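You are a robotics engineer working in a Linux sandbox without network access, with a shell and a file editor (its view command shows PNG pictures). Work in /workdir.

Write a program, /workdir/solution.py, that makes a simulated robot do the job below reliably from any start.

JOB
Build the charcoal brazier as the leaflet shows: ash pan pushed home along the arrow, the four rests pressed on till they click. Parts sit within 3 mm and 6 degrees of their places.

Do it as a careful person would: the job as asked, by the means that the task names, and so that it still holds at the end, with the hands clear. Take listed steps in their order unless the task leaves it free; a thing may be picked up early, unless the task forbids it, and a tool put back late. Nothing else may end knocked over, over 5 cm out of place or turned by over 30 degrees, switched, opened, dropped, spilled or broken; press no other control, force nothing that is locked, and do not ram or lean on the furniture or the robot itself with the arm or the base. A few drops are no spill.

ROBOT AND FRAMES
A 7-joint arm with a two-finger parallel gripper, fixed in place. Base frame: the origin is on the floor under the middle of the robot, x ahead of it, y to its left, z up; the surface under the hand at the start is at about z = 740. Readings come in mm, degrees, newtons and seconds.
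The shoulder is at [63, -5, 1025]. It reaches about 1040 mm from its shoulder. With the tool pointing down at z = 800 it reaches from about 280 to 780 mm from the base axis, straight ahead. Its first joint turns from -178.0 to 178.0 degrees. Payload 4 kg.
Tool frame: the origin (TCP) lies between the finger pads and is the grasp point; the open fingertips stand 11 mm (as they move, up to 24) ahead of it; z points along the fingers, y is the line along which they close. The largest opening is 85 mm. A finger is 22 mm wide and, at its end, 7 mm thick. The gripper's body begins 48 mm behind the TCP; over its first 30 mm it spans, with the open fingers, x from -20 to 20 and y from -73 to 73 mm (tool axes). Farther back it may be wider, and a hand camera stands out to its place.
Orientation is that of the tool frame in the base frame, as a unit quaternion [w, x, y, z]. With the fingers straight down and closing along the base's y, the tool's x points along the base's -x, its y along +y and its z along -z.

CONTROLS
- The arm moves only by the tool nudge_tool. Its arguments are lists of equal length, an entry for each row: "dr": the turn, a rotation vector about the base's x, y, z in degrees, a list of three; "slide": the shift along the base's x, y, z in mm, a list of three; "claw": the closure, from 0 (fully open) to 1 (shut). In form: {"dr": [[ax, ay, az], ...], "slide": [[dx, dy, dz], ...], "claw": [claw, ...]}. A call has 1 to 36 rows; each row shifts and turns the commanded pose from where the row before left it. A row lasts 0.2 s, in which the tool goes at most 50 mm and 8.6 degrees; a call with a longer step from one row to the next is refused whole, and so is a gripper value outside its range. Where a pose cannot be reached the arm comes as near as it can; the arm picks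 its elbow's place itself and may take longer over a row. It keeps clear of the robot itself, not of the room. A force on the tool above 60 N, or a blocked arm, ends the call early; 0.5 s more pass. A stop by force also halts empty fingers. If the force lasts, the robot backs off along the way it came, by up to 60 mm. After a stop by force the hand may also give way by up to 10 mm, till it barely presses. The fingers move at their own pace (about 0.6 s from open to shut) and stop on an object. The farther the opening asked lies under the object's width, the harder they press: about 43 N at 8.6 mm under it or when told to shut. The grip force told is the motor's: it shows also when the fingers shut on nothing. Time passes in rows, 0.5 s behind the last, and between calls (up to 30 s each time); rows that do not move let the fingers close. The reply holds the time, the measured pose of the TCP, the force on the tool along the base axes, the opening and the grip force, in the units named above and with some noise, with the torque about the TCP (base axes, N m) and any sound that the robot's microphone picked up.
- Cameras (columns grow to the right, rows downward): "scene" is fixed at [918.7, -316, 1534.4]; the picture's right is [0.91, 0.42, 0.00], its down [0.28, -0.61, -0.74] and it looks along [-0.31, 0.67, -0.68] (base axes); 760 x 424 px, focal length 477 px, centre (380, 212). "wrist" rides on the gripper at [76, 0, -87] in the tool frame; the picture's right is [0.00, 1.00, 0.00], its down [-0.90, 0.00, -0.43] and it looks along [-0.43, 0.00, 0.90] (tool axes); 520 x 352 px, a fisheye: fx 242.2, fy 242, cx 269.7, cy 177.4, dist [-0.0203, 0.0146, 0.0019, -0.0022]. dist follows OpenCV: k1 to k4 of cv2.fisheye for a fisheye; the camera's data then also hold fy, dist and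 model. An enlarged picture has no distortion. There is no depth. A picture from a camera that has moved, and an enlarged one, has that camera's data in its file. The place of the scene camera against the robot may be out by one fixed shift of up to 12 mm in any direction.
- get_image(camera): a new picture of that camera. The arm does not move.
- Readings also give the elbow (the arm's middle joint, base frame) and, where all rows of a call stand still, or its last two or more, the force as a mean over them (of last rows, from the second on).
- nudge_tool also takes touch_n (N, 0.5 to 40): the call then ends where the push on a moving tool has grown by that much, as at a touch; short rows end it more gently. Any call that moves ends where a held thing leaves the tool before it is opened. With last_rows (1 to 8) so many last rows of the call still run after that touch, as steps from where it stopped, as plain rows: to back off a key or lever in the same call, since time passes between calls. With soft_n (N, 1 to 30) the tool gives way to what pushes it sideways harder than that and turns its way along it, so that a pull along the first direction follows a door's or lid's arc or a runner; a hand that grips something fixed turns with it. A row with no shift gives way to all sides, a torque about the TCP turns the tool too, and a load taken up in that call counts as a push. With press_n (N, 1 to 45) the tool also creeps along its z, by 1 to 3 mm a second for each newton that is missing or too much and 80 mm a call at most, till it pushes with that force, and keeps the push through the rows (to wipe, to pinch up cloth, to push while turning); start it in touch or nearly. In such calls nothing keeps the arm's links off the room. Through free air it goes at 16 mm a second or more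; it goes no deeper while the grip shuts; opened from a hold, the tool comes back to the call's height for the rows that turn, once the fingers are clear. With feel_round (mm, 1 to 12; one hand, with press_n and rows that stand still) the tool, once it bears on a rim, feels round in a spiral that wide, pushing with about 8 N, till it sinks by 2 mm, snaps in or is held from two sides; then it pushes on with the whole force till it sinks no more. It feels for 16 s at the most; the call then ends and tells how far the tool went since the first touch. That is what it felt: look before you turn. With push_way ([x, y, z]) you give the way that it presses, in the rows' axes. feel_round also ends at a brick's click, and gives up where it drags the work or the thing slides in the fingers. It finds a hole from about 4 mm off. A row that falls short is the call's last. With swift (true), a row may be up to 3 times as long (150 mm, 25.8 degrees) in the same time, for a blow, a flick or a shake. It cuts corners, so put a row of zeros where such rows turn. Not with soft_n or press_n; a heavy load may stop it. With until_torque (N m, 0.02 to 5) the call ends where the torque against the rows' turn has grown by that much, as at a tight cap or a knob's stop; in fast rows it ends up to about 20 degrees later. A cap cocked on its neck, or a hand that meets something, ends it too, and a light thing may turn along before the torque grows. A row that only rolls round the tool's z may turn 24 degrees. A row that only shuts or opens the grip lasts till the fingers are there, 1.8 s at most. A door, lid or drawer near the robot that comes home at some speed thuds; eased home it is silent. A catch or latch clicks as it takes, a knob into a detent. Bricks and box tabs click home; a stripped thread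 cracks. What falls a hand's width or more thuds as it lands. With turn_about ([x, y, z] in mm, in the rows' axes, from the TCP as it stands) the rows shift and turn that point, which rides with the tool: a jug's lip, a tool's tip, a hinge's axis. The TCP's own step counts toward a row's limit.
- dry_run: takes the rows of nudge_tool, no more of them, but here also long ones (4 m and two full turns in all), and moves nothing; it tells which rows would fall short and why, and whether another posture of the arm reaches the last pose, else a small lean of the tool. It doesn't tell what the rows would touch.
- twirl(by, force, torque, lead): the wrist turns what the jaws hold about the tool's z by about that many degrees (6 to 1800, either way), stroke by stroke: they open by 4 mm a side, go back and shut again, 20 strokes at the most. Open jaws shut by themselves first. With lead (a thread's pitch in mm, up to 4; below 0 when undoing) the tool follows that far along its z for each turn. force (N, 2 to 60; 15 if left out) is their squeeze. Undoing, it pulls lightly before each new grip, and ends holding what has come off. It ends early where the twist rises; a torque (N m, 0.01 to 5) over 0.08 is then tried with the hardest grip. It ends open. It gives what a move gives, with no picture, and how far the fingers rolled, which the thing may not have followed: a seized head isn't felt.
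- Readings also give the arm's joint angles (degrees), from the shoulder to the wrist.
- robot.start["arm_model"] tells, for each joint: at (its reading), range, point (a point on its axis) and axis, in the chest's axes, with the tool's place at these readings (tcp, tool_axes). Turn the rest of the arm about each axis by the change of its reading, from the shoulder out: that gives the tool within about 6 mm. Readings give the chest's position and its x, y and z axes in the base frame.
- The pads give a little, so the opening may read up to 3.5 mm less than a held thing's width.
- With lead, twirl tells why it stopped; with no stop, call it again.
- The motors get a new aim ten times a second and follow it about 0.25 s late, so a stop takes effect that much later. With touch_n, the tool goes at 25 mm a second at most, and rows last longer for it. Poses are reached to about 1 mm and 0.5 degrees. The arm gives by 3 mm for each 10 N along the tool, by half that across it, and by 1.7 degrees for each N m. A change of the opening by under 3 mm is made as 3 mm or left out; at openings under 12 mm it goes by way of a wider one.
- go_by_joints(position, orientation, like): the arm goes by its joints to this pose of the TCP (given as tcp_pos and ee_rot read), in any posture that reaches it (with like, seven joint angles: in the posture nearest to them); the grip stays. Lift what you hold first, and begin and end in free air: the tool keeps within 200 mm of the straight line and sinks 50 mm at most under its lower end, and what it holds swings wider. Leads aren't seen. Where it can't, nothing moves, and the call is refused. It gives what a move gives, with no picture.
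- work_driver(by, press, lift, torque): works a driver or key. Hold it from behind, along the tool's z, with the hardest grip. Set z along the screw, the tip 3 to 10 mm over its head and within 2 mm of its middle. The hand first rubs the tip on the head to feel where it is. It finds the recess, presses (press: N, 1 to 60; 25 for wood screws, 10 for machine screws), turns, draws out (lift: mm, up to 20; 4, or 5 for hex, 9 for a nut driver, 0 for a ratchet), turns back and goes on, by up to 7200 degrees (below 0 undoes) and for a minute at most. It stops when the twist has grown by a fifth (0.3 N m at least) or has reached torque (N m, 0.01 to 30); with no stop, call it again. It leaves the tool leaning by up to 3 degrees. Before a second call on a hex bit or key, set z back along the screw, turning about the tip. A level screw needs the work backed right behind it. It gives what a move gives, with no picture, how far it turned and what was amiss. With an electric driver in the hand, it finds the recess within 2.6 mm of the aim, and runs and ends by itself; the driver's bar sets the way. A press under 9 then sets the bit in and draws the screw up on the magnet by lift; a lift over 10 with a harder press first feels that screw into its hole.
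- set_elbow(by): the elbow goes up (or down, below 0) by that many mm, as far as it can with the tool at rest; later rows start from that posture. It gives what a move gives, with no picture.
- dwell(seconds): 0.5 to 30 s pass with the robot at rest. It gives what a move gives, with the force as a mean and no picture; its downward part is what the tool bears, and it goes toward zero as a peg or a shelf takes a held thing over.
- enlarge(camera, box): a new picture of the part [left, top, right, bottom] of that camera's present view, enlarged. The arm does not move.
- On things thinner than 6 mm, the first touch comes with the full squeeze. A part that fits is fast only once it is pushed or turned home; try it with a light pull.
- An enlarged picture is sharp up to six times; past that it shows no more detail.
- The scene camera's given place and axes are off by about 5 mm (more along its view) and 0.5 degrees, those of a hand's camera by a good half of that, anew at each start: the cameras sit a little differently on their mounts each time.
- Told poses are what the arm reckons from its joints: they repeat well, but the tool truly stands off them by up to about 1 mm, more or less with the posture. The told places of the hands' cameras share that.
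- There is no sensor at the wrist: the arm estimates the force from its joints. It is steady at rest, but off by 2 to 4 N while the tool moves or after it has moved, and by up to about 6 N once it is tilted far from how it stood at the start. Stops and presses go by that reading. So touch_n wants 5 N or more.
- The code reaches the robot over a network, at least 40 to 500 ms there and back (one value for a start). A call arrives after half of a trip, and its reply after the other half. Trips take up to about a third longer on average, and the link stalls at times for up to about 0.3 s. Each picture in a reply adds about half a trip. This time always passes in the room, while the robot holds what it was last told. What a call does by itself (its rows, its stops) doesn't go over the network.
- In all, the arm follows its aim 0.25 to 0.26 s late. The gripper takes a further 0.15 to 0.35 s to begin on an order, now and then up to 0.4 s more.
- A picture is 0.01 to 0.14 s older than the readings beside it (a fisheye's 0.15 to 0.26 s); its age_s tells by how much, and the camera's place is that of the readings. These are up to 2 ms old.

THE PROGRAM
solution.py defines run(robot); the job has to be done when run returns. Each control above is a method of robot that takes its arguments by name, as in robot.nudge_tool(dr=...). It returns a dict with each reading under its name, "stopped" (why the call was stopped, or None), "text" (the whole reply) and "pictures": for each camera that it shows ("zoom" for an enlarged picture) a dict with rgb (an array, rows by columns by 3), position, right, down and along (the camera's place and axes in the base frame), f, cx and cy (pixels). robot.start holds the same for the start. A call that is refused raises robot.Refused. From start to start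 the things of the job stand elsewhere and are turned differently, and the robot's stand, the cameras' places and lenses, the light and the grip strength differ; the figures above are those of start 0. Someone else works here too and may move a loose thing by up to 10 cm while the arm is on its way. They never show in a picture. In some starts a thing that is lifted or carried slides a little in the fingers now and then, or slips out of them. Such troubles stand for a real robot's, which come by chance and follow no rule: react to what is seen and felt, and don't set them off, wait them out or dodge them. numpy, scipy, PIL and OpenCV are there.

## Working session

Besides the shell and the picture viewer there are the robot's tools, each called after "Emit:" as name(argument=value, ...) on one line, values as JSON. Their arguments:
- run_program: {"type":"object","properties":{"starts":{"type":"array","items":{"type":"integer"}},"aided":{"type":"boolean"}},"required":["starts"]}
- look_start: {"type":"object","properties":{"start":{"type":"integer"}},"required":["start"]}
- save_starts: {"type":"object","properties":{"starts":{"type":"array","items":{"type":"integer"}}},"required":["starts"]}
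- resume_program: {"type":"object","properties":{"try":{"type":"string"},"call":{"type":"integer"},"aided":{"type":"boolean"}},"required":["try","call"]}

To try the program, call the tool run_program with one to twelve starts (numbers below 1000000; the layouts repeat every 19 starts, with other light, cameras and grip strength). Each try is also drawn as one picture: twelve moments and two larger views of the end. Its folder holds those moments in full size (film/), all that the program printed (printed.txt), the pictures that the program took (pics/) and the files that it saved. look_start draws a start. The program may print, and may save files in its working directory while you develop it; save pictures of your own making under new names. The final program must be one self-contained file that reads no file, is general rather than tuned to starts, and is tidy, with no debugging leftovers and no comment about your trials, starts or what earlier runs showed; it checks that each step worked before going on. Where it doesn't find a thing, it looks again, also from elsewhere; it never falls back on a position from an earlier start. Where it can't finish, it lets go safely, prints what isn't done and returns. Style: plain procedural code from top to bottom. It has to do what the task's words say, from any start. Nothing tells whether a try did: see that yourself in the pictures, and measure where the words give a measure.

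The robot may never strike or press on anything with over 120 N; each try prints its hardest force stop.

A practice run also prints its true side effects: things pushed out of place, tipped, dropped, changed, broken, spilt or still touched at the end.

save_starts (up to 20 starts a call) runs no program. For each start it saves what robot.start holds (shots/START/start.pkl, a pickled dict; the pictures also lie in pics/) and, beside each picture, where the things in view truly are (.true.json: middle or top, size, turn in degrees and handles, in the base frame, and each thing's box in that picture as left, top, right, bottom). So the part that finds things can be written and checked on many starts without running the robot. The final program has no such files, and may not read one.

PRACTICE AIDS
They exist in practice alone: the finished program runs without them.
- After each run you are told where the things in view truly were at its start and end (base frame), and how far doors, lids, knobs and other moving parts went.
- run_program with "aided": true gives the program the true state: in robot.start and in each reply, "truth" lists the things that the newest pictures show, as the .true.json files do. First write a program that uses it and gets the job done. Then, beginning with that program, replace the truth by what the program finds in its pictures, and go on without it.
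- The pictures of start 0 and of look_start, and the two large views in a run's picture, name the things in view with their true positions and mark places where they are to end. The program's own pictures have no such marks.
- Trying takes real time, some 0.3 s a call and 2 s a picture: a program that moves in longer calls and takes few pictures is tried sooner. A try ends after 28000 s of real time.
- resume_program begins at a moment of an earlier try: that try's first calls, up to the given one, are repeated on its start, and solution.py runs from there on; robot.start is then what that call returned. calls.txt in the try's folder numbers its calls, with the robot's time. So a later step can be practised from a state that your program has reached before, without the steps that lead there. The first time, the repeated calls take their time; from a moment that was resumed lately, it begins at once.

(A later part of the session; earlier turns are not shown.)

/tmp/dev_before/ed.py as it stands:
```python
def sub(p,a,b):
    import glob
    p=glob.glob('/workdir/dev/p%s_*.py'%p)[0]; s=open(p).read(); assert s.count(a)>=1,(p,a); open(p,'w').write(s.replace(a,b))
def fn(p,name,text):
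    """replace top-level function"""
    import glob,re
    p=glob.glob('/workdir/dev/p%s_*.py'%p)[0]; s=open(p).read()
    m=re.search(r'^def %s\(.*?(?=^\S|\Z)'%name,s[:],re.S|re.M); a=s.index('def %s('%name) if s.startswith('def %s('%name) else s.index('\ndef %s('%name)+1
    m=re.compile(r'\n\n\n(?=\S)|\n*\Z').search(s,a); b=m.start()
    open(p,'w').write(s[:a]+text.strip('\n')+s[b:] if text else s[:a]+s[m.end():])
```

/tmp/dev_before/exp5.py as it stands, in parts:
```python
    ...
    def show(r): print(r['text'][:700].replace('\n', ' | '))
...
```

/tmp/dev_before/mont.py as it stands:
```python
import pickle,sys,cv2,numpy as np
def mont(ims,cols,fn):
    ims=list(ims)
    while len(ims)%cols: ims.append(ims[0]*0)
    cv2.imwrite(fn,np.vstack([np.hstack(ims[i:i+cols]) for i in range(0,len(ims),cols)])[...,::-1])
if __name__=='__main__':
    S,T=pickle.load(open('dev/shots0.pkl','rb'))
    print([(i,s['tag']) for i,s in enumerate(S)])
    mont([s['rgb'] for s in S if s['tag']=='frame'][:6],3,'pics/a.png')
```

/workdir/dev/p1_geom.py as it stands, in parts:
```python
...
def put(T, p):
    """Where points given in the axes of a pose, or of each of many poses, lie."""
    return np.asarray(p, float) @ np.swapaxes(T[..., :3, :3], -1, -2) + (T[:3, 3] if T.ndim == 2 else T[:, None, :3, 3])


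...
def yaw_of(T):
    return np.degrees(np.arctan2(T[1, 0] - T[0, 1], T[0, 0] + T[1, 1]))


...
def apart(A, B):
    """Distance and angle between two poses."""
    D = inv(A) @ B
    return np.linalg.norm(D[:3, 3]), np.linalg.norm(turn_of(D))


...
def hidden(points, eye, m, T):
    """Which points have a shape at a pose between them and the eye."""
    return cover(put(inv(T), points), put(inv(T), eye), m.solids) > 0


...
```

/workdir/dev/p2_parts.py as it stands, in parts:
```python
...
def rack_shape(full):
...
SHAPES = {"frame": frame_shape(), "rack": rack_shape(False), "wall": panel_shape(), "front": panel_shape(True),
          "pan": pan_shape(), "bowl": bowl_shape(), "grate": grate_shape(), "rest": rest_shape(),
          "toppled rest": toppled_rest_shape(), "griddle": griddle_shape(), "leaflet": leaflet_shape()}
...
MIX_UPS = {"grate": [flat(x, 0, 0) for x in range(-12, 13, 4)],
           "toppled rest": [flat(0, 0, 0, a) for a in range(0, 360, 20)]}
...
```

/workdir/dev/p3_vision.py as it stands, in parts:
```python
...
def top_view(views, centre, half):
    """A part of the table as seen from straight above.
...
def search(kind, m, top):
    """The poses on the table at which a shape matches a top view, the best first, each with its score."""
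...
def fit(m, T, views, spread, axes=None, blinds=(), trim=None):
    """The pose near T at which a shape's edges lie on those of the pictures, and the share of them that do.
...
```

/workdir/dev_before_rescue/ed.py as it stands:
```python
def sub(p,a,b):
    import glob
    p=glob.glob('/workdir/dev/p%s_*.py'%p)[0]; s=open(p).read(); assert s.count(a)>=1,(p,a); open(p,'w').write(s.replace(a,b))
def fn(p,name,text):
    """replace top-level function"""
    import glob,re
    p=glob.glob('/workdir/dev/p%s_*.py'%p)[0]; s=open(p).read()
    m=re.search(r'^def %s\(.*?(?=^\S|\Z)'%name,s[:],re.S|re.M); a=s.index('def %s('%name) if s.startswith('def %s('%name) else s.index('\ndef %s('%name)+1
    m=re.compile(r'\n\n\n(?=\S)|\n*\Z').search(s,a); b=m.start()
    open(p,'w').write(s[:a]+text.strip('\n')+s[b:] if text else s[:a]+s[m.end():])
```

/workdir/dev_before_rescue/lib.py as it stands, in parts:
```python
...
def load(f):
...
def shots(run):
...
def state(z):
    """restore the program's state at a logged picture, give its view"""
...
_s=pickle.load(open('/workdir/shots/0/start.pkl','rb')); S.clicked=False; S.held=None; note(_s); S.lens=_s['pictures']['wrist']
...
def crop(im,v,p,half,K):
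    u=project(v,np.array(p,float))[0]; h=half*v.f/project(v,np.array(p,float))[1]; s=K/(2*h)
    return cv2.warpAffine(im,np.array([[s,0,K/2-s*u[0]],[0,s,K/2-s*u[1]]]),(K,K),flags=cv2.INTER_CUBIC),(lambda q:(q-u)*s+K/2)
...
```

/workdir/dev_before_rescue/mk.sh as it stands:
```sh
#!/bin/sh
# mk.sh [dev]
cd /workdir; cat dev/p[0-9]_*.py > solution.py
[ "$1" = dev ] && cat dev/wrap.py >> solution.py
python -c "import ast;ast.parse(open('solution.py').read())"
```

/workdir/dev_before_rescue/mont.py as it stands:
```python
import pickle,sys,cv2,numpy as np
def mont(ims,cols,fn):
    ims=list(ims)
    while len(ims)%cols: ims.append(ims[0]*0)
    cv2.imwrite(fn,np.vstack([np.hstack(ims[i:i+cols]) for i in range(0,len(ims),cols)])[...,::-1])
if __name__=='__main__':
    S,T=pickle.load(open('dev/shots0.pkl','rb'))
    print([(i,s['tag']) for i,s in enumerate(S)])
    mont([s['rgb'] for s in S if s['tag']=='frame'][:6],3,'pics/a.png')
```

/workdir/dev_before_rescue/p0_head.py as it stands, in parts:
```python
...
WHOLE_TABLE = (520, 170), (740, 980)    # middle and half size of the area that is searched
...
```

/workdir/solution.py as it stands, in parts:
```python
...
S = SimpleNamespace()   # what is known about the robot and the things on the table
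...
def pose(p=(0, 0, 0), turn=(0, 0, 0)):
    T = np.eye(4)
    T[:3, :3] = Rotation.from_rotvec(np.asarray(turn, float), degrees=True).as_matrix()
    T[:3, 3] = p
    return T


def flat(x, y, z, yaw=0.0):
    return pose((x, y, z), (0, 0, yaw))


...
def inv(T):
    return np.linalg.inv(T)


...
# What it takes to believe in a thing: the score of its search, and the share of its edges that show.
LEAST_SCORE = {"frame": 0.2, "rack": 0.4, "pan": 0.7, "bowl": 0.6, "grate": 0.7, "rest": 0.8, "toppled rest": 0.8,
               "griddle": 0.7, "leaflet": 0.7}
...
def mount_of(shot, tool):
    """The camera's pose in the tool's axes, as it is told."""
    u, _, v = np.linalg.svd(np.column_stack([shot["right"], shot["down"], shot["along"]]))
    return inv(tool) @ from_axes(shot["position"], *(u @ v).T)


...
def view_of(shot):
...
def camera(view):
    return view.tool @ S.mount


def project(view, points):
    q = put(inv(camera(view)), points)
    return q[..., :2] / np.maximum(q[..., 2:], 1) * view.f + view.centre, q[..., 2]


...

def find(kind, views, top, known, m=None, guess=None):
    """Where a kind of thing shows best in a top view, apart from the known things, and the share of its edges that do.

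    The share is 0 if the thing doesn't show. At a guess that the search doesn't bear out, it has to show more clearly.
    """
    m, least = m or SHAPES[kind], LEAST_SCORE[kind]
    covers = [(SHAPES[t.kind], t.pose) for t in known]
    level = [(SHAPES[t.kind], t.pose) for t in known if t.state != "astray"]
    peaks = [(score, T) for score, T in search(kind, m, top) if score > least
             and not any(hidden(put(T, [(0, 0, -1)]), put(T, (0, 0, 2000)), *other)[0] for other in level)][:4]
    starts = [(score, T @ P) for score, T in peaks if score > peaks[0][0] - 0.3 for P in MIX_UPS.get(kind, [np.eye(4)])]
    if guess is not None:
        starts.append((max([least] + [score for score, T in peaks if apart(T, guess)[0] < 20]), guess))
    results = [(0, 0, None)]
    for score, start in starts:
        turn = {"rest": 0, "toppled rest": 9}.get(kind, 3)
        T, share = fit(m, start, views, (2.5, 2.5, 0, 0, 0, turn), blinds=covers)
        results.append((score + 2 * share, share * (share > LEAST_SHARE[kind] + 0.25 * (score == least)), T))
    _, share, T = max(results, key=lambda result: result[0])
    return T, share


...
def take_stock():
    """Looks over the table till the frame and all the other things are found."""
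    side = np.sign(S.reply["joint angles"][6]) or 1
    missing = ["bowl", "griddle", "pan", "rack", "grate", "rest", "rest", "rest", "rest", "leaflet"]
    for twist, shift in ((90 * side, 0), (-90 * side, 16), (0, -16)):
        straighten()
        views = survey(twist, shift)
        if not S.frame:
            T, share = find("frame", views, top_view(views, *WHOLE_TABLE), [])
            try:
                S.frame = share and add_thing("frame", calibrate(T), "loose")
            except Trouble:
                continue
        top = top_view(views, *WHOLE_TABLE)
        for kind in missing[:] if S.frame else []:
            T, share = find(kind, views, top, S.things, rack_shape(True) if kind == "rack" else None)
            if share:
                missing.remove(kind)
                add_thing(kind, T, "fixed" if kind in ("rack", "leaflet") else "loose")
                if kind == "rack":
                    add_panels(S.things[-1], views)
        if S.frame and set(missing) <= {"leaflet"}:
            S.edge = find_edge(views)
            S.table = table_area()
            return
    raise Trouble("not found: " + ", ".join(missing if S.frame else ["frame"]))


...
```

```bash
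cd /workdir; sed -n '561,692p' solution.py; cat dev/lib.py; cat dev/t_stock.py
```

```text
# ---------------------------------------------------------------- pictures

def mount_of(shot, tool):
    """The camera's pose in the tool's axes, as it is told."""
    u, _, v = np.linalg.svd(np.column_stack([shot["right"], shot["down"], shot["along"]]))
    return inv(tool) @ from_axes(shot["position"], *(u @ v).T)


def fisheye(points, tool):
    """Where points lie in the hand camera's own picture."""
    q = put(inv(tool @ S.mount), points)
    r = np.hypot(q[:, 0], q[:, 1]) + 1e-9
    a = np.minimum(np.arctan2(r, q[:, 2]), 1.5)
    a = a * np.polyval([*S.lens["dist"][::-1], 1], a * a)
    return q[:, :2] * (a / r)[:, None] * (S.lens["f"], S.lens["fy"]) + (S.lens["cx"], S.lens["cy"])


def picture(points):
    """An enlarged picture of the hand camera that takes in the points as far as it can."""
    note(S.robot.dwell(seconds=0.5))
    uv = fisheye(points, S.tool)
    first = np.array([60, 0])
    last = np.array(S.lens["rgb"].shape[1::-1]) - first
    low = np.clip(np.minimum(uv.min(0) - 8, uv.mean(0) - 100), first, last - 200)
    high = np.clip(uv.max(0) + 8, low + 200, last)
    return view_of(S.robot.enlarge(camera="wrist", box=[int(v) for v in (*low, *high)])["pictures"]["zoom"])


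def view_of(shot):
    rgb = shot["rgb"].astype(np.float32)
    view = SimpleNamespace(tool=S.tool, f=shot["f"], centre=np.array([shot["cx"], shot["cy"]]),
                           size=np.array(rgb.shape[1::-1]), hand=finger_shape(round(S.gap)),
                           tone=cv2.GaussianBlur(16 * np.sqrt(rgb + 4), (0, 0), 0.6), colours=colours(rgb))
    covered = np.zeros(rgb.shape[:2], np.uint8)
    for corners in view.hand.hulls:
        uv, depth = project(view, put(S.tool, corners))
        cv2.fillConvexPoly(covered, cv2.convexHull(uv[depth > 1].astype(np.int32)), 1)
    view.free = 1 - cv2.dilate(covered, np.ones((9, 9))).astype(np.float32)
    return view


def colours(rgb):
    """How well each pixel fits each colour, from -1 to 1. Brightness is judged against the table's wood."""
    r, g, b = np.moveaxis(cv2.GaussianBlur(rgb, (0, 0), 0.7), 2, 0)
    warmth, hue = (r - b) / (r + 20), (g - b) / np.maximum(r - b, 10)
    wooden = ramp(warmth, 0.28, 0.4) * ramp(hue, 0.15, 0.3)
    table = wooden > 0.9
    light = (r + g) / (np.median((r + g)[table]) if table.sum() > 2000 else 380)
    fits = {"wood": wooden * ramp(light, 0.5, 0.75), "dark": ramp(light, 0.7, 0.5),
            "pale": ramp(warmth, 0.25, 0.12) * ramp(light, 0.55, 0.75),
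            "red": ramp(warmth, 0.3, 0.42) * ramp(hue, 0.36, 0.22),
            "yellow": 0.5 + ramp(warmth, 0.15, 0.35) * (ramp(hue, 0.25, 0.85) - 0.5)}
    return {name: (2 * share - 1).astype(np.float32) for name, share in fits.items()}


def camera(view):
    return view.tool @ S.mount


def project(view, points):
    q = put(inv(camera(view)), points)
    return q[..., :2] / np.maximum(q[..., 2:], 1) * view.f + view.centre, q[..., 2]


def sample(image, uv):
    uv = uv.astype(np.float32)
    return cv2.remap(image, uv[..., 0], uv[..., 1], cv2.INTER_LINEAR)


# ---------------------------------------------------------------- finding a thing on the table

def top_view(views, centre, half):
    """A part of the table as seen from straight above.

    Its layer(z, what) maps, at the height z, a colour or the strength of edges that run at some angle.
    """
    low, high = np.subtract(centre, half), np.add(centre, half)
    x, y = np.meshgrid(np.arange(low[0], high[0], GRID), np.arange(low[1], high[1], GRID))

    @lru_cache(12)
    def level(z):
        points = np.dstack([x, y, 0 * x + TABLE + z])
        sums, total = 0, 1e-6
        for view in views:
            uv, depth = project(view, points)
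            eye = camera(view)[:3, 3]
            seen = cv2.erode(sample(view.free, uv) * (depth > 1), np.ones((3, 3))) > 0.99
            weight = (seen * ((eye[2] - TABLE) ** 2 / ((points - eye) ** 2).sum(2)) ** 3).astype(np.float32)
            tone = sample(cv2.GaussianBlur(view.tone, (0, 0), 0.3 * GRID * view.f / (eye[2] - TABLE)), uv)
            gx, gy = cv2.Sobel(tone, -1, 1, 0, ksize=1), cv2.Sobel(tone, -1, 0, 1, ksize=1)
            xx, yy, xy = (cv2.GaussianBlur((a * b).sum(2), (0, 0), 0.6) for a, b in ((gx, gx), (gy, gy), (gx, gy)))
            layers = [(yy - xx) / (xx + yy + 900), -2 * xy / (xx + yy + 900)]
            sums = sums + weight * np.array(layers + [sample(image, uv) for image in view.colours.values()])
            total = total + weight
        return dict(zip(["cos", "sin", *views[0].colours], sums / (total + 0.003)))

    @lru_cache(48)
    def layer(z, what):
        if isinstance(what, str):
            return level(z)[what]
        cos, sin = heading(2 * what)[:2].astype(np.float32)
        return level(z)["cos"] * cos + level(z)["sin"] * sin

    return SimpleNamespace(layer=layer, low=low, size=x.shape)


def search(kind, m, top):
    """The poses on the table at which a shape matches a top view, the best first, each with its score."""
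    level = (abs(m.ways[:, 2]) < 0.1) & (m.radii == 0) & ~hidden(m.points, (0, 0, 500), m, np.eye(4))
    keep = np.flatnonzero(level)[::max(1, level.sum() // 110)]
    marks = [(p, bearing(way), 1 / len(keep)) for p, way in zip(m.points[keep], m.ways[keep])]
    marks += [(p, colour, weight / len(points)) for colour, weight, points in m.paints for p in points]
    radius = max(np.hypot(*p[:2]) for p, _, _ in marks)
    pad = int(radius / GRID) + 2
    rows, columns = top.size
    best = np.full((rows - 2 * pad, columns - 2 * pad), -9, np.float32)
    yaws = np.zeros_like(best)
    for yaw in np.linspace(0, PERIOD[kind], int(np.radians(PERIOD[kind]) * radius / 9) + 1, endpoint=False):
        score = np.zeros_like(best)
        cells = pad + np.rint(put(flat(0, 0, 0, yaw), [p for p, _, _ in marks]) / GRID).astype(int)
        for (p, what, weight), (u, v, _) in zip(marks, cells):
            what = what if isinstance(what, str) else 15 * round((what + yaw) / 15) % 180
            image = top.layer(6 * round(p[2] / 6), what)
            cv2.scaleAdd(image[v:v + len(best), u:u + best.shape[1]], weight, score, score)
        yaws[score > best] = yaw
        best = np.maximum(best, score)
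    peaks = np.argwhere(best == cv2.dilate(best, np.ones((9, 9))))
    peaks = sorted(peaks, key=lambda cell: -best[tuple(cell)])[:30]
    return [(float(best[v, u]), flat(*(top.low + GRID * (pad + np.array([u, v]))), TABLE, yaws[v, u]))
            for v, u in peaks]


import pickle,glob,sys,time,json
src=''.join(open(f).read() for f in sorted(glob.glob('/workdir/dev/p[0-9]_*.py')))
exec(compile(src,'SRC','exec'))
sys.path.insert(0,'/workdir/dev')
from mont import mont
np.set_printoptions(precision=2,suppress=True,linewidth=200)
FINGER_SOLIDS=9
SURVEYS=sorted(glob.glob('/workdir/runs/01[12]_start*/survey.pkl'),key=lambda f:int(f.split('start')[1].split('/')[0]))
def load(f):
    n=int(f.split('start')[1].split('/')[0]); shots=pickle.load(open(f,'rb')); S.mount=mount_of(shots[0],shots[0]['tool']); V=[]; truth=[]
    for z in shots:
        S.tool=z['tool']; S.gap=z['gap']; v=view_of(z); v.rgb=z['rgb']; V.append(v)
        for t in z['truth']:
            if not any(np.linalg.norm(np.subtract(t['centre'],u['centre']))<5 for u in truth): truth.append(t)
    T={}
    for t in truth: T.setdefault(t['name'].split()[-1],[]).append(flat(*t['centre'][:2],740,t['yaw']))
    p=np.mean([t[:3,3] for t in T['front']+T['wall']],0); T['rack']=[flat(*p,yaw_of(T['front'][0]))]
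    return n,V,T
def draw(m,T,v,blinds=(),im=None):
    im=v.rgb.copy() if im is None else im
    P,pull,prof=edge_profiles(m,T,v,blinds,3)
    if len(P):
        o,w=nearest_edges(prof)
        for q,oo,ww in zip(project(v,P)[0],o,w): cv2.circle(im,tuple((q*16).astype(int)),12,(0,255,0) if ww>.3 and abs(oo)<1 else (255,0,255),-1,cv2.LINE_AA,4)
    return im
def err(P,G,k): 
    D=inv(G)@P; return np.r_[P[:3,3]-G[:3,3],wrap(yaw_of(D),PERIOD[k] or 1e-3)]
def shots(run):
    Z=pickle.load(open(glob.glob('/workdir/runs/%s/shots.pkl'%run)[0],'rb'))
    if 'mount' not in Z[0]:
        S.mount=mount_of(Z[0],Z[0]['tool'])
        for z in Z: z['mount']=S.mount
        V=[state(z) for z in Z[5:8]]; T=Z[8]['things'][0][2]
        T,_=fit(SHAPES['frame'],T,V,(3,3,0,0,0,2),trim=(3.5,3.5,3.5,.3,.3,.3)); T,sh=fit(SHAPES['frame'],T,V,(1,1,0,0,0,.5),trim=(1,1,1,.2,.2,.2))
        print('recal',run,T[:2,3],sh,S.mount[:3,3])
        for z in Z: z['mount']=S.mount
    return Z
def state(z):
    """restore the program's state at a logged picture, give its view"""
    z=dict(z,rgb=cv2.imdecode(z['rgb'],1)); S.tool,S.gap,S.mount,S.grip=z['tool'],z['gap'],z['mount'],z['grip']; S.things=[]; S.held=S.frame=S.rack=None
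    for k,st,T,site in z['things']:
        t=add_thing(k,T,st); t.site=site
        if k=='frame': S.frame=t
        if k=='rack': S.rack=t
    if z['held']: S.held=min((t for t in S.things if t.kind==z['held'] and t.state!='built'),key=lambda t:np.linalg.norm((t.pose-S.tool@S.grip)[:2,3]))
    v=view_of(z); v.rgb=z['rgb']; v.truth=z['truth']; return v
_s=pickle.load(open('/workdir/shots/0/start.pkl','rb')); S.clicked=False; S.held=None; note(_s); S.lens=_s['pictures']['wrist']
def tru(v,kind,near):
    return min((a for a in v.truth if a['name'].split()[-1]==kind),key=lambda a:np.linalg.norm(np.subtract(a['centre'],near[:3])))
def crop(im,v,p,half,K):
    u=project(v,np.array(p,float))[0]; h=half*v.f/project(v,np.array(p,float))[1]; s=K/(2*h)
    return cv2.warpAffine(im,np.array([[s,0,K/2-s*u[0]],[0,s,K/2-s*u[1]]]),(K,K),flags=cv2.INTER_CUBIC),(lambda q:(q-u)*s+K/2)
def overlay(m,T,v,half,K=520,blinds=(),c=None):
    im,f=crop(v.rgb,v,put(T,m.points.mean(0) if c is None else c),half,K); P,pull,prof=edge_profiles(m,T,v,blinds,3)
    if len(P):
        o,w=nearest_edges(prof)
        for q,oo,ww in zip(f(project(v,P)[0]),o,w): cv2.circle(im,tuple((q*16).astype(int)),20,(0,255,0) if ww>.3 and abs(oo)<1 else (255,0,255),-1,cv2.LINE_AA,4)
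    return im
exec(open('/workdir/dev/lib.py').read())
trims=pickle.load(open('dev/trims.pkl','rb')); out={}
_fit=fit
def fit(*a,**k):
    r=_fit(*a,**k); S.last.append(r); return r
for f in SURVEYS[slice(*eval(sys.argv[1]))]:
    n,V,T=load(f); t0=time.time(); S.things=[]; S.held=None; s='%d'%n; S.last=[]
    P=find('frame',V[:5],top_view(V[:5],*WHOLE_TABLE),[]); s+=' uncal %.2f'%S.last[0][1]
    S.trim=trims[n]; top=top_view(V[:5],*WHOLE_TABLE)
    for k in ["frame","bowl","griddle","pan","rack","grate","rest","rest","rest","rest","leaflet"]:
        S.last=[]; P=find(k,V[:5],top,S.things,rack_shape(True) if k=='rack' else None)
        if P is None: s+=' | %s NONE %s'%(k,[round(r[1],2) for r in S.last]); continue
        if k=='rack': add_rack(P,V[:5]); s+=' red%.0f'%np.linalg.norm([t for t in S.things if t.kind=='front'][0].pose[:2,3]-T['front'][0][:2,3])
        else: add_thing(k,P,'loose')
        e=min((err(P,G,k) for G in T.get(k,[P])),key=lambda e:np.hypot(*e[:2]))
        s+=' |%s %.0f,%.0f %.2f'%(k[:4],np.hypot(*e[:2]),e[3],[r[1] for r in S.last if r[0] is P][0])
    print(s,'%.0fs'%(time.time()-t0),flush=True); pickle.dump([(t.kind,t.pose) for t in S.things],open('dev/stock_%d.pkl'%(n%19),'wb'))
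```

```bash
cd /workdir; export OMP_NUM_THREADS=1; cat runs/074_start178/pics/003_zoom.json; echo; cat runs/074_start178/pics/000_wrist.json; echo; cat > dev/t_178.py <<'EOF'
exec(open('/workdir/dev/lib.py').read())
def pics(run):
    d='/workdir/runs/%s/pics/'%run
    w=json.load(open(d+'000_wrist.json')); home=pose((382.0,238.0,1115.1),(0,180,0))
    mount=mount_of(_s['pictures']['wrist'],pose(_s['tcp_pos'],(0,180,0))); S.mount=mount; V=[]
    for f in sorted(glob.glob(d+'*zoom.json')):
        j=json.load(open(f)); j['rgb']=cv2.imread(f[:-4]+'png')[:,:,::-1].copy()
        for k in ('cx','cy','f'):
            if k not in j: print(j.keys())
        S.tool=mount_of(j,np.eye(4))@inv(mount); S.gap=0; v=view_of(j); v.rgb=j['rgb']; V.append(v)
    return V
if __name__=='__main__':
    V=pics('074_start178'); print(len(V))
    G=flat(773,-245,740,50); ims=[]
    for i,v in enumerate(V):
        uv,d=project(v,G[:3,3]); print(i,camera(v)[:3,3],uv,d,v.f)
        if d>0 and (uv>0).all() and (uv<v.size).all(): ims.append(crop(v.rgb,v,G[:3,3],110,300)[0])
    while len(ims)%4: ims.append(ims[0]*0)
    cv2.imwrite('/tmp/m.png',np.vstack([np.hstack(ims[i:i+4]) for i in range(0,len(ims),4)])[:,:,::-1])
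EOF
python dev/t_178.py; sed -n '/^def grate_shape/,/^def /p' solution.py
```

```text
{"position": [155.6, 541.0, 1239.9], "right": [0.1707, 0.9819, 0.0812], "down": [0.9453, -0.1865, 0.2678], "along": [0.2782, 0.031, -0.96], "f": 121.3, "cx": 259.8, "cy": 259.8, "age_s": 0.203}
{"position": [74.9, 343.8, 1192.0], "right": [-0.0007, 1.0, -0.001], "down": [0.9023, 0.0011, 0.4311], "along": [0.4311, -0.0006, -0.9023], "f": 242.2, "cx": 269.7, "cy": 177.4, "fy": 242.0, "dist": [-0.0203, 0.0146, 0.0019, -0.0022], "model": "fisheye", "age_s": 0.176}
18
0 [ 155.6  541.  1239.9] [123.08 375.11] 627.2701170047535 121.3
1 [ 427.2  407.5 1240. ] [205.08 361.75] 645.3049191147784 121.3
2 [ 587.7  151.  1239.6] [266.01 315.71] 602.2803924223073 121.3
3 [ 586.8 -152.8 1239.9] [298.97 235.78] 506.24895603973255 121.3
4 [ 424.9 -410.2 1239.4] [281.5  106.78] 389.4429436805542 121.3
5 [ 505.1  190.8 1039.5] [150.81 671.57] 420.0794417755801 317.5
6 [ 502.6  192.  1090.7] [877.23 214.08] 317.06229207471404 385.3
7 [ 504.6  194.  1039.6] [-251.29 -531.56] 172.64987581090043 315.9
8 [   1.7  547.2 1241.9] [ 723.03 -141.24] 235.81033478869676 121.3
9 [ 299.6  494.6 1241.4] [ 505.98 -158.22] 245.28499991083538 121.3
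10 [ 524.9  290.9 1241.4] [301.58  -4.41] 319.93765326406185 121.3
11 [ 608.5   -0.6 1242.2] [225.08 155.24] 430.9967812918967 121.3
12 [ 524.1 -291.1 1241.6] [227.89 266.09] 542.6813916376026 121.3
13 [ 317.8 -529.8 1241.8] [129.53 240.71] 497.97716943570776 121.3
14 [ 559.2 -312.4 1241.9] [212.47 185.59] 444.90133046469373 121.3
15 [ 648.7   -1.3 1241.3] [326.7  190.97] 447.8406872980577 121.3
16 [ 558.9  314.2 1241.7] [396.93 253.93] 517.312225637488 121.3
17 [ 317.3  531.6 1241.2] [407.53 327.25] 616.681405364415 121.3
def grate_shape():
    m = shape()
    add_slab(m, (-37.8, 37.8), (-37.8, 37.8), (0, 6), 2.5)
    for k in range(-3, 3):
        add_loop(m, rect((11.65 * k + 2.95, 11.65 * k + 8.7), (-32, 32), 6), 7)
    add_rod(m, (0, 0, 8), (0, 0, 32), 8, 3)
    add_ring(m, (0, 0, 32.5), 7.9, 2, 40)
    add_paint(m, "wood", -0.3, box((-30, -10, 10, 30), (-30, -10, 10, 30), (6,)))
    add_paint(m, "wood", 0.3, around(square(52, 0), 26))
    return m


def rest_shape():
```

View /tmp/m.png

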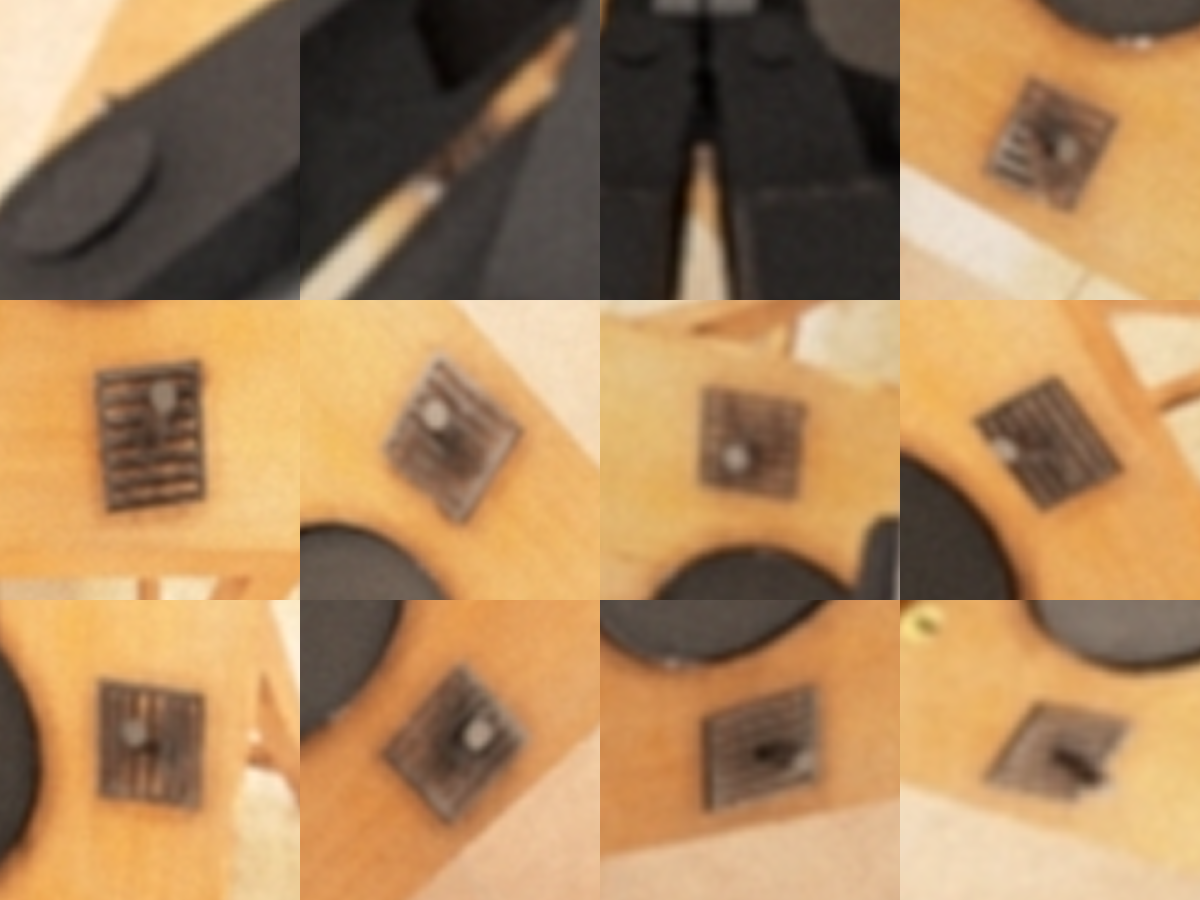

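```bash
cd /workdir; export OMP_NUM_THREADS=1; cat > dev/t_178b.py <<'EOF'
__name__='x'
exec(open('/workdir/dev/t_178.py').read())
V=pics('074_start178'); G=flat(773,-245,740,50); S.things=[]; m=SHAPES['grate']
for W in (V[:5],V[8:13],V[13:]):
    top=top_view(W,*WHOLE_TABLE); P=search('grate',m,top)
    print([(round(s,2),T[:2,3].round().tolist(),round(yaw_of(T))) for s,T in P[:5]])
    s,T=min(P,key=lambda p:apart(p[1],G)[0]); print('  near',s,T[:2,3],yaw_of(T))
    print('  fits',[round(fit(m,T@Q,W,(2.5,2.5,0,0,0,3))[1],2) for Q in MIX_UPS['grate']], 'truth',fit(m,G,W,(2.5,2.5,0,0,0,3))[1])
EOF
python dev/t_178b.py
```

```text
[(0.64, [773.0, -243.0], 47), (0.52, [695.0, 330.0], 55), (0.5, [704.0, 81.0], 39), (0.44, [635.0, 33.0], 47), (0.43, [593.0, 186.0], 117)]
  near 0.6375790238380432 [ 773. -243.] 46.9565200805664
  fits [0.48, 0.73, 0.74, 0.74, 0.75, 0.75, 0.71] truth 0.7375002174150375
[(0.67, [770.0, -249.0], 47), (0.48, [689.0, 72.0], 47), (0.47, [701.0, 321.0], 141), (0.44, [656.0, 15.0], 133), (0.43, [635.0, 39.0], 133)]
  near 0.6701343059539795 [ 770. -249.] 46.9565200805664
  fits [0.63, 0.64, 0.67, 0.67, 0.69, 0.7, 0.68] truth 0.6942236828226394
[(0.71, [773.0, -246.0], 47), (0.46, [701.0, 78.0], 39), (0.44, [701.0, 327.0], 149), (0.43, [272.0, 888.0], 47), (0.41, [995.0, 117.0], 47)]
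  near 0.7050461173057556 [ 773. -246.] 46.9565200805664
  fits [0.6, 0.63, 0.64, 0.66, 0.65, 0.62, 0.59] truth 0.6695746779441833
```

```bash
cd /workdir; export OMP_NUM_THREADS=1; nproc; cat > dev/t_margin.py <<'EOF'
exec(open('/workdir/dev/lib.py').read())
runs=sorted(glob.glob('/workdir/runs/06[3-69]_start*/shots.pkl')+glob.glob('/workdir/runs/072_start*/shots.pkl'))
k0,n=int(sys.argv[1]),int(sys.argv[2])
for f in runs[k0::n]:
    Z=pickle.load(open(f,'rb'))
    i=next(i for i,z in enumerate(Z) if len(z['things'])>=14); mount=Z[i]['mount']
    V=[state(dict(z,mount=mount)) for z in Z[:5]]; state(Z[i]); all_=S.things; top=top_view(V,*WHOLE_TABLE)
    s=f.split('start')[1][:3]+' i%d'%i; known=[t for t in all_ if t.kind=='frame']
    for kind in ["bowl","griddle","pan","rack","grate","rest"]:
        m=rack_shape(True) if kind=='rack' else SHAPES[kind]; mine=[t for t in all_ if t.kind==kind]
        P=search(kind,m,top); covers=[(SHAPES[t.kind],t.pose) for t in known]
        near=lambda T:min(np.linalg.norm((T-t.pose)[:2,3]) for t in mine)
        tr=sorted([sc for sc,T in P if near(T)<15],reverse=True)[:len(mine)]
        fa=[(sc,T) for sc,T in P if near(T)>30 and not any(hidden(put(T,[(0,0,-1)]),put(T,(0,0,2000)),*o)[0] for o in covers)][:2]
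        turn=0 if kind=='rest' else 3
        s+=' | %s T%.2f F'%(kind[:4],min(tr) if tr else 0)+','.join('%.2f/%.2f'%(sc,fit(m,T,V,(2.5,2.5,0,0,0,turn),blinds=covers)[1]) for sc,T in fa)
        known+=mine+([t for t in all_ if t.state=='racked'] if kind=='rack' else [])
    print(s,flush=True)
EOF
N=$(nproc); [ $N -gt 8 ] && N=8; for k in $(seq 0 $((N-1))); do timeout 280 python dev/t_margin.py $k $N > /tmp/mg$k.txt 2>&1 & done; wait; cat /tmp/mg?.txt | sort
```

```text
1
124 i8 | bowl T1.10 F0.67/0.25,0.41/0.32 | grid T1.40 F0.62/0.29,0.46/0.18 | pan T1.19 F1.07/0.29,0.98/0.16 | rack T0.95 F0.60/0.01,0.59/0.02 | grat T0.86 F0.51/0.32,0.40/0.16 | rest T0.91 F0.79/0.07,0.48/0.15
125 i8 | bowl T1.20 F0.77/0.32,0.73/0.28 | grid T1.48 F0.57/0.41,0.52/0.17 | pan T1.20 F0.97/0.44,0.86/0.32 | rack T0.80 F0.52/0.03,0.49/0.03 | grat T0.98 F0.53/0.33,0.46/0.54 | rest T1.18 F0.84/0.02,0.56/0.00
126 i8 | bowl T1.05 F0.70/0.26,0.48/0.30 | grid T1.47 F0.46/0.20,0.45/0.29 | pan T1.26 F0.93/0.32,0.82/0.33 | rack T0.98 F0.63/0.02,0.58/0.01 | grat T0.92 F0.48/0.26,0.46/0.22 | rest T0.99 F0.85/0.12,0.73/0.02
127 i8 | bowl T1.11 F0.72/0.28,0.34/0.16 | grid T1.43 F0.58/0.19,0.54/0.41 | pan T1.32 F0.85/0.44,0.84/0.46 | rack T0.98 F0.38/0.59,0.31/0.55 | grat T0.95 F0.44/0.34,0.42/0.28 | rest T1.19 F0.50/0.42,0.43/0.50
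128 i8 | bowl T1.01 F0.73/0.28,0.52/0.42 | grid T1.56 F0.53/0.44,0.50/0.38 | pan T1.42 F0.90/0.37,0.89/0.36 | rack T0.90 F0.60/0.04,0.60/0.04 | grat T1.02 F0.47/0.39,0.45/0.27 | rest T1.08 F0.73/0.04,0.47/0.18
129 i8 | bowl T1.15 F0.75/0.28,0.36/0.14 | grid T1.51 F0.49/0.54,0.48/0.23 | pan T1.37 F1.02/0.42,1.00/0.41 | rack T0.87 F0.59/0.02,0.58/0.00 | grat T1.08 F0.55/0.33,0.47/0.35 | rest T0.93 F0.76/0.00,0.53/0.57
130 i8 | bowl T1.12 F0.69/0.20,0.42/0.34 | grid T1.41 F0.53/0.32,0.48/0.17 | pan T1.20 F0.94/0.30,0.86/0.30 | rack T1.01 F0.60/0.01,0.59/0.03 | grat T0.98 F0.45/0.37,0.40/0.26 | rest T0.96 F0.77/0.08,0.51/0.00
131 i8 | bowl T1.13 F0.75/0.24,0.37/0.13 | grid T1.42 F0.56/0.36,0.46/0.15 | pan T1.13 F0.90/0.36,0.89/0.29 | rack T0.72 F0.59/0.01,0.59/0.03 | grat T0.90 F0.53/0.36,0.41/0.21 | rest T0.96 F0.71/0.00,0.55/0.36
132 i8 | bowl T1.16 F0.76/0.23,0.39/0.48 | grid T1.59 F0.59/0.13,0.55/0.45 | pan T1.42 F0.87/0.38,0.86/0.37 | rack T0.96 F0.42/0.60,0.27/0.39 | grat T1.01 F0.46/0.35,0.44/0.32 | rest T0.91 F1.07/0.58,1.01/0.62
133 i8 | bowl T1.13 F0.70/0.23,0.36/0.12 | grid T1.42 F0.55/0.33,0.43/0.22 | pan T1.20 F0.93/0.26,0.90/0.26 | rack T0.68 F0.57/0.02,0.55/0.01 | grat T0.89 F0.49/0.33,0.43/0.21 | rest T0.94 F0.78/0.00,0.52/0.37
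134 i8 | bowl T1.08 F0.73/0.30,0.50/0.41 | grid T1.39 F0.49/0.36,0.48/0.44 | pan T1.24 F1.09/0.46,0.93/0.46 | rack T1.02 F0.62/0.02,0.60/0.02 | grat T1.04 F0.52/0.34,0.44/0.33 | rest T0.92 F0.75/0.08,0.49/0.22
135 i8 | bowl T1.12 F0.69/0.24,0.44/0.34 | grid T1.42 F0.61/0.43,0.45/0.32 | pan T1.23 F0.88/0.30,0.85/0.30 | rack T0.82 F0.57/0.02,0.56/0.02 | grat T0.93 F0.44/0.25,0.40/0.34 | rest T0.90 F0.74/0.01,0.44/0.00
136 i8 | bowl T1.12 F0.71/0.22,0.35/0.13 | grid T1.58 F0.59/0.28,0.48/0.12 | pan T1.22 F1.04/0.50,1.02/0.42 | rack T0.84 F0.60/0.01,0.58/0.03 | grat T0.93 F0.51/0.31,0.41/0.27 | rest T0.98 F0.76/0.64,0.67/0.00
137 i8 | bowl T1.13 F0.68/0.30,0.49/0.41 | grid T1.41 F0.53/0.39,0.42/0.22 | pan T1.33 F1.13/0.56,0.95/0.25 | rack T0.69 F0.47/0.01,0.46/0.02 | grat T1.00 F0.47/0.33,0.44/0.24 | rest T1.06 F0.74/0.01,0.44/0.39
138 i8 | bowl T1.10 F0.72/0.19,0.33/0.12 | grid T1.34 F0.48/0.36,0.47/0.27 | pan T1.18 F0.90/0.46,0.88/0.45 | rack T0.54 F0.35/0.36,0.30/0.26 | grat T0.83 F0.48/0.31,0.46/0.31 | rest T0.97 F0.47/0.10,0.45/0.36
139 i8 | bowl T1.13 F0.70/0.28,0.46/0.33 | grid T1.38 F0.58/0.38,0.41/0.26 | pan T1.18 F0.96/0.41,0.87/0.40 | rack T0.84 F0.61/0.01,0.60/0.02 | grat T1.01 F0.49/0.27,0.39/0.24 | rest T1.02 F0.79/0.67,0.77/0.11
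140 i8 | bowl T1.16 F0.73/0.29,0.38/0.17 | grid T1.32 F0.47/0.40,0.46/0.41 | pan T1.22 F0.94/0.43,0.92/0.45 | rack T0.79 F0.56/0.02,0.54/0.03 | grat T0.88 F0.52/0.37,0.46/0.53 | rest T0.92 F0.77/0.02,0.54/0.42
141 i8 | bowl T1.18 F0.75/0.29,0.42/0.36 | grid T1.34 F0.55/0.39,0.52/0.36 | pan T1.23 F0.92/0.34,0.86/0.54 | rack T0.94 F0.54/0.02,0.46/0.00 | grat T1.06 F0.47/0.32,0.44/0.29 | rest T1.00 F0.77/0.06,0.43/0.26
142 i8 | bowl T1.09 F0.72/0.25,0.34/0.36 | grid T1.26 F0.53/0.31,0.49/0.27 | pan T1.33 F1.20/0.55,0.87/0.40 | rack T0.66 F0.39/0.50,0.36/0.02 | grat T0.85 F0.47/0.31,0.42/0.26 | rest T1.06 F0.46/0.00,0.46/0.08
143 i8 | bowl T1.11 F0.69/0.29,0.40/0.34 | grid T1.39 F0.59/0.32,0.46/0.21 | pan T1.19 F0.91/0.33,0.88/0.24 | rack T0.89 F0.59/0.01,0.58/0.03 | grat T0.89 F0.52/0.37,0.42/0.34 | rest T0.96 F0.78/0.00,0.52/0.00
144 i8 | bowl T1.19 F0.70/0.32,0.33/0.15 | grid T1.44 F0.55/0.44,0.46/0.25 | pan T1.25 F0.85/0.43,0.82/0.20 | rack T0.79 F0.30/0.66,0.29/0.38 | grat T0.96 F0.48/0.33,0.40/0.60 | rest T1.26 F0.49/0.17,0.49/0.42
145 i8 | bowl T1.11 F0.72/0.27,0.42/0.37 | grid T1.48 F0.46/0.36,0.46/0.24 | pan T1.36 F0.97/0.35,0.82/0.38 | rack T1.14 F0.60/0.02,0.59/0.03 | grat T0.98 F0.49/0.31,0.47/0.21 | rest T1.08 F0.79/0.09,0.58/0.28
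146 i8 | bowl T1.17 F0.69/0.22,0.33/0.15 | grid T1.45 F0.58/0.18,0.54/0.34 | pan T1.39 F0.86/0.45,0.80/0.35 | rack T0.90 F0.30/0.54,0.30/0.10 | grat T0.94 F0.42/0.40,0.41/0.22 | rest T1.17 F0.44/0.03,0.42/0.40
147 i8 | bowl T1.02 F0.71/0.25,0.48/0.41 | grid T1.49 F0.57/0.40,0.46/0.35 | pan T1.24 F0.88/0.32,0.87/0.34 | rack T0.68 F0.54/0.01,0.52/0.03 | grat T0.97 F0.48/0.33,0.44/0.24 | rest T0.96 F0.78/0.06,0.47/0.00
148 i13 | bowl T1.11 F0.75/0.25,0.35/0.11 | grid T1.33 F0.49/0.46,0.45/0.18 | pan T1.24 F1.01/0.40,1.00/0.41 | rack T0.47 F0.55/0.00,0.53/0.01 | grat T0.85 F0.53/0.33,0.46/0.30 | rest T0.88 F0.79/0.60,0.77/0.00
```

```bash
cd /workdir; export OMP_NUM_THREADS=1; mkdir -p dev/bak5; cp dev/p?_*.py solution.py dev/bak5/; python - <<'EOF'
exec(open('/workdir/dev/ed.py').read())
sub(2,'"bowl": 0.6, "grate": 0.7, "rest": 0.8','"bowl": 0.6, "grate": 0.6, "rest": 0.8')
sub(5,'def find(kind, views, top, known, m=None, guess=None):','def find(kind, views, top, known, m=None, guess=None, strictness=1):')
sub(5,'''    The share is 0 if the thing doesn't show. At a guess that the search doesn't bear out, it has to show more clearly.
''','''    The share is 0 if the thing doesn't show. Where the search scores low, more of its edges have to show.
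''')
sub(5,'in search(kind, m, top) if score > least\n','in search(kind, m, top) if score > strictness * least\n')
sub(5,'0.25 * (score == least)','0.25 * (score <= least)')
sub(5,'for twist, shift in ((90 * side, 0), (-90 * side, 16), (0, -16)):','for twist, shift, strictness in ((90 * side, 0, 1), (-90 * side, 16, 0.8), (0, -16, 0.6)):')
sub(5,'''find("frame", views, top_view(views, *WHOLE_TABLE), [])''','''find("frame", views, top_view(views, *WHOLE_TABLE), [], strictness=strictness)''')
sub(5,'''            T, share = find(kind, views, top, S.things, rack_shape(True) if kind == "rack" else None)
''','''            m = rack_shape(True) if kind == "rack" else None
            T, share = find(kind, views, top, S.things, m, strictness=strictness)
''')
EOF
dev/mk.sh; diff dev/bak5/solution.py solution.py; awk 'length>120' solution.py | wc -l
cat > dev/t_178c.py <<'EOF'
__name__='x'
exec(open('/workdir/dev/t_178.py').read())
V=pics('074_start178'); S.things=[]
for W,st in ((V[:5],1),(V[8:13],.8),(V[13:],.6)):
    top=top_view(W,*WHOLE_TABLE); T,sh=find('grate',W,top,[],None,strictness=st); print(T[:2,3],yaw_of(T),sh)
EOF
python dev/t_178c.py; grep -n "def find" dev/mock.py | head
```

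```text
472c472
< LEAST_SCORE = {"frame": 0.2, "rack": 0.4, "pan": 0.7, "bowl": 0.6, "grate": 0.7, "rest": 0.8, "toppled rest": 0.8,
---
> LEAST_SCORE = {"frame": 0.2, "rack": 0.4, "pan": 0.7, "bowl": 0.6, "grate": 0.6, "rest": 0.8, "toppled rest": 0.8,
1171c1171
< def find(kind, views, top, known, m=None, guess=None):
---
> def find(kind, views, top, known, m=None, guess=None, strictness=1):
1174c1174
<     The share is 0 if the thing doesn't show. At a guess that the search doesn't bear out, it has to show more clearly.
---
>     The share is 0 if the thing doesn't show. Where the search scores low, more of its edges have to show.
1179c1179
<     peaks = [(score, T) for score, T in search(kind, m, top) if score > least
---
>     peaks = [(score, T) for score, T in search(kind, m, top) if score > strictness * least
1188c1188
<         results.append((score + 2 * share, share * (share > LEAST_SHARE[kind] + 0.25 * (score == least)), T))
---
>         results.append((score + 2 * share, share * (share > LEAST_SHARE[kind] + 0.25 * (score <= least)), T))
1223c1223
<     for twist, shift in ((90 * side, 0), (-90 * side, 16), (0, -16)):
---
>     for twist, shift, strictness in ((90 * side, 0, 1), (-90 * side, 16, 0.8), (0, -16, 0.6)):
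1227c1227
<             T, share = find("frame", views, top_view(views, *WHOLE_TABLE), [])
---
>             T, share = find("frame", views, top_view(views, *WHOLE_TABLE), [], strictness=strictness)
1234c1234,1235
<             T, share = find(kind, views, top, S.things, rack_shape(True) if kind == "rack" else None)
---
>             m = rack_shape(True) if kind == "rack" else None
>             T, share = find(kind, views, top, S.things, m, strictness=strictness)
0
[ 774.05 -242.18] 48.79466889308789 0.7517266122488764
[ 770.08 -246.95] 49.27083662715022 0.7036469311927027
[ 773.67 -245.86] 49.30428016394302 0.6597126722335815
```

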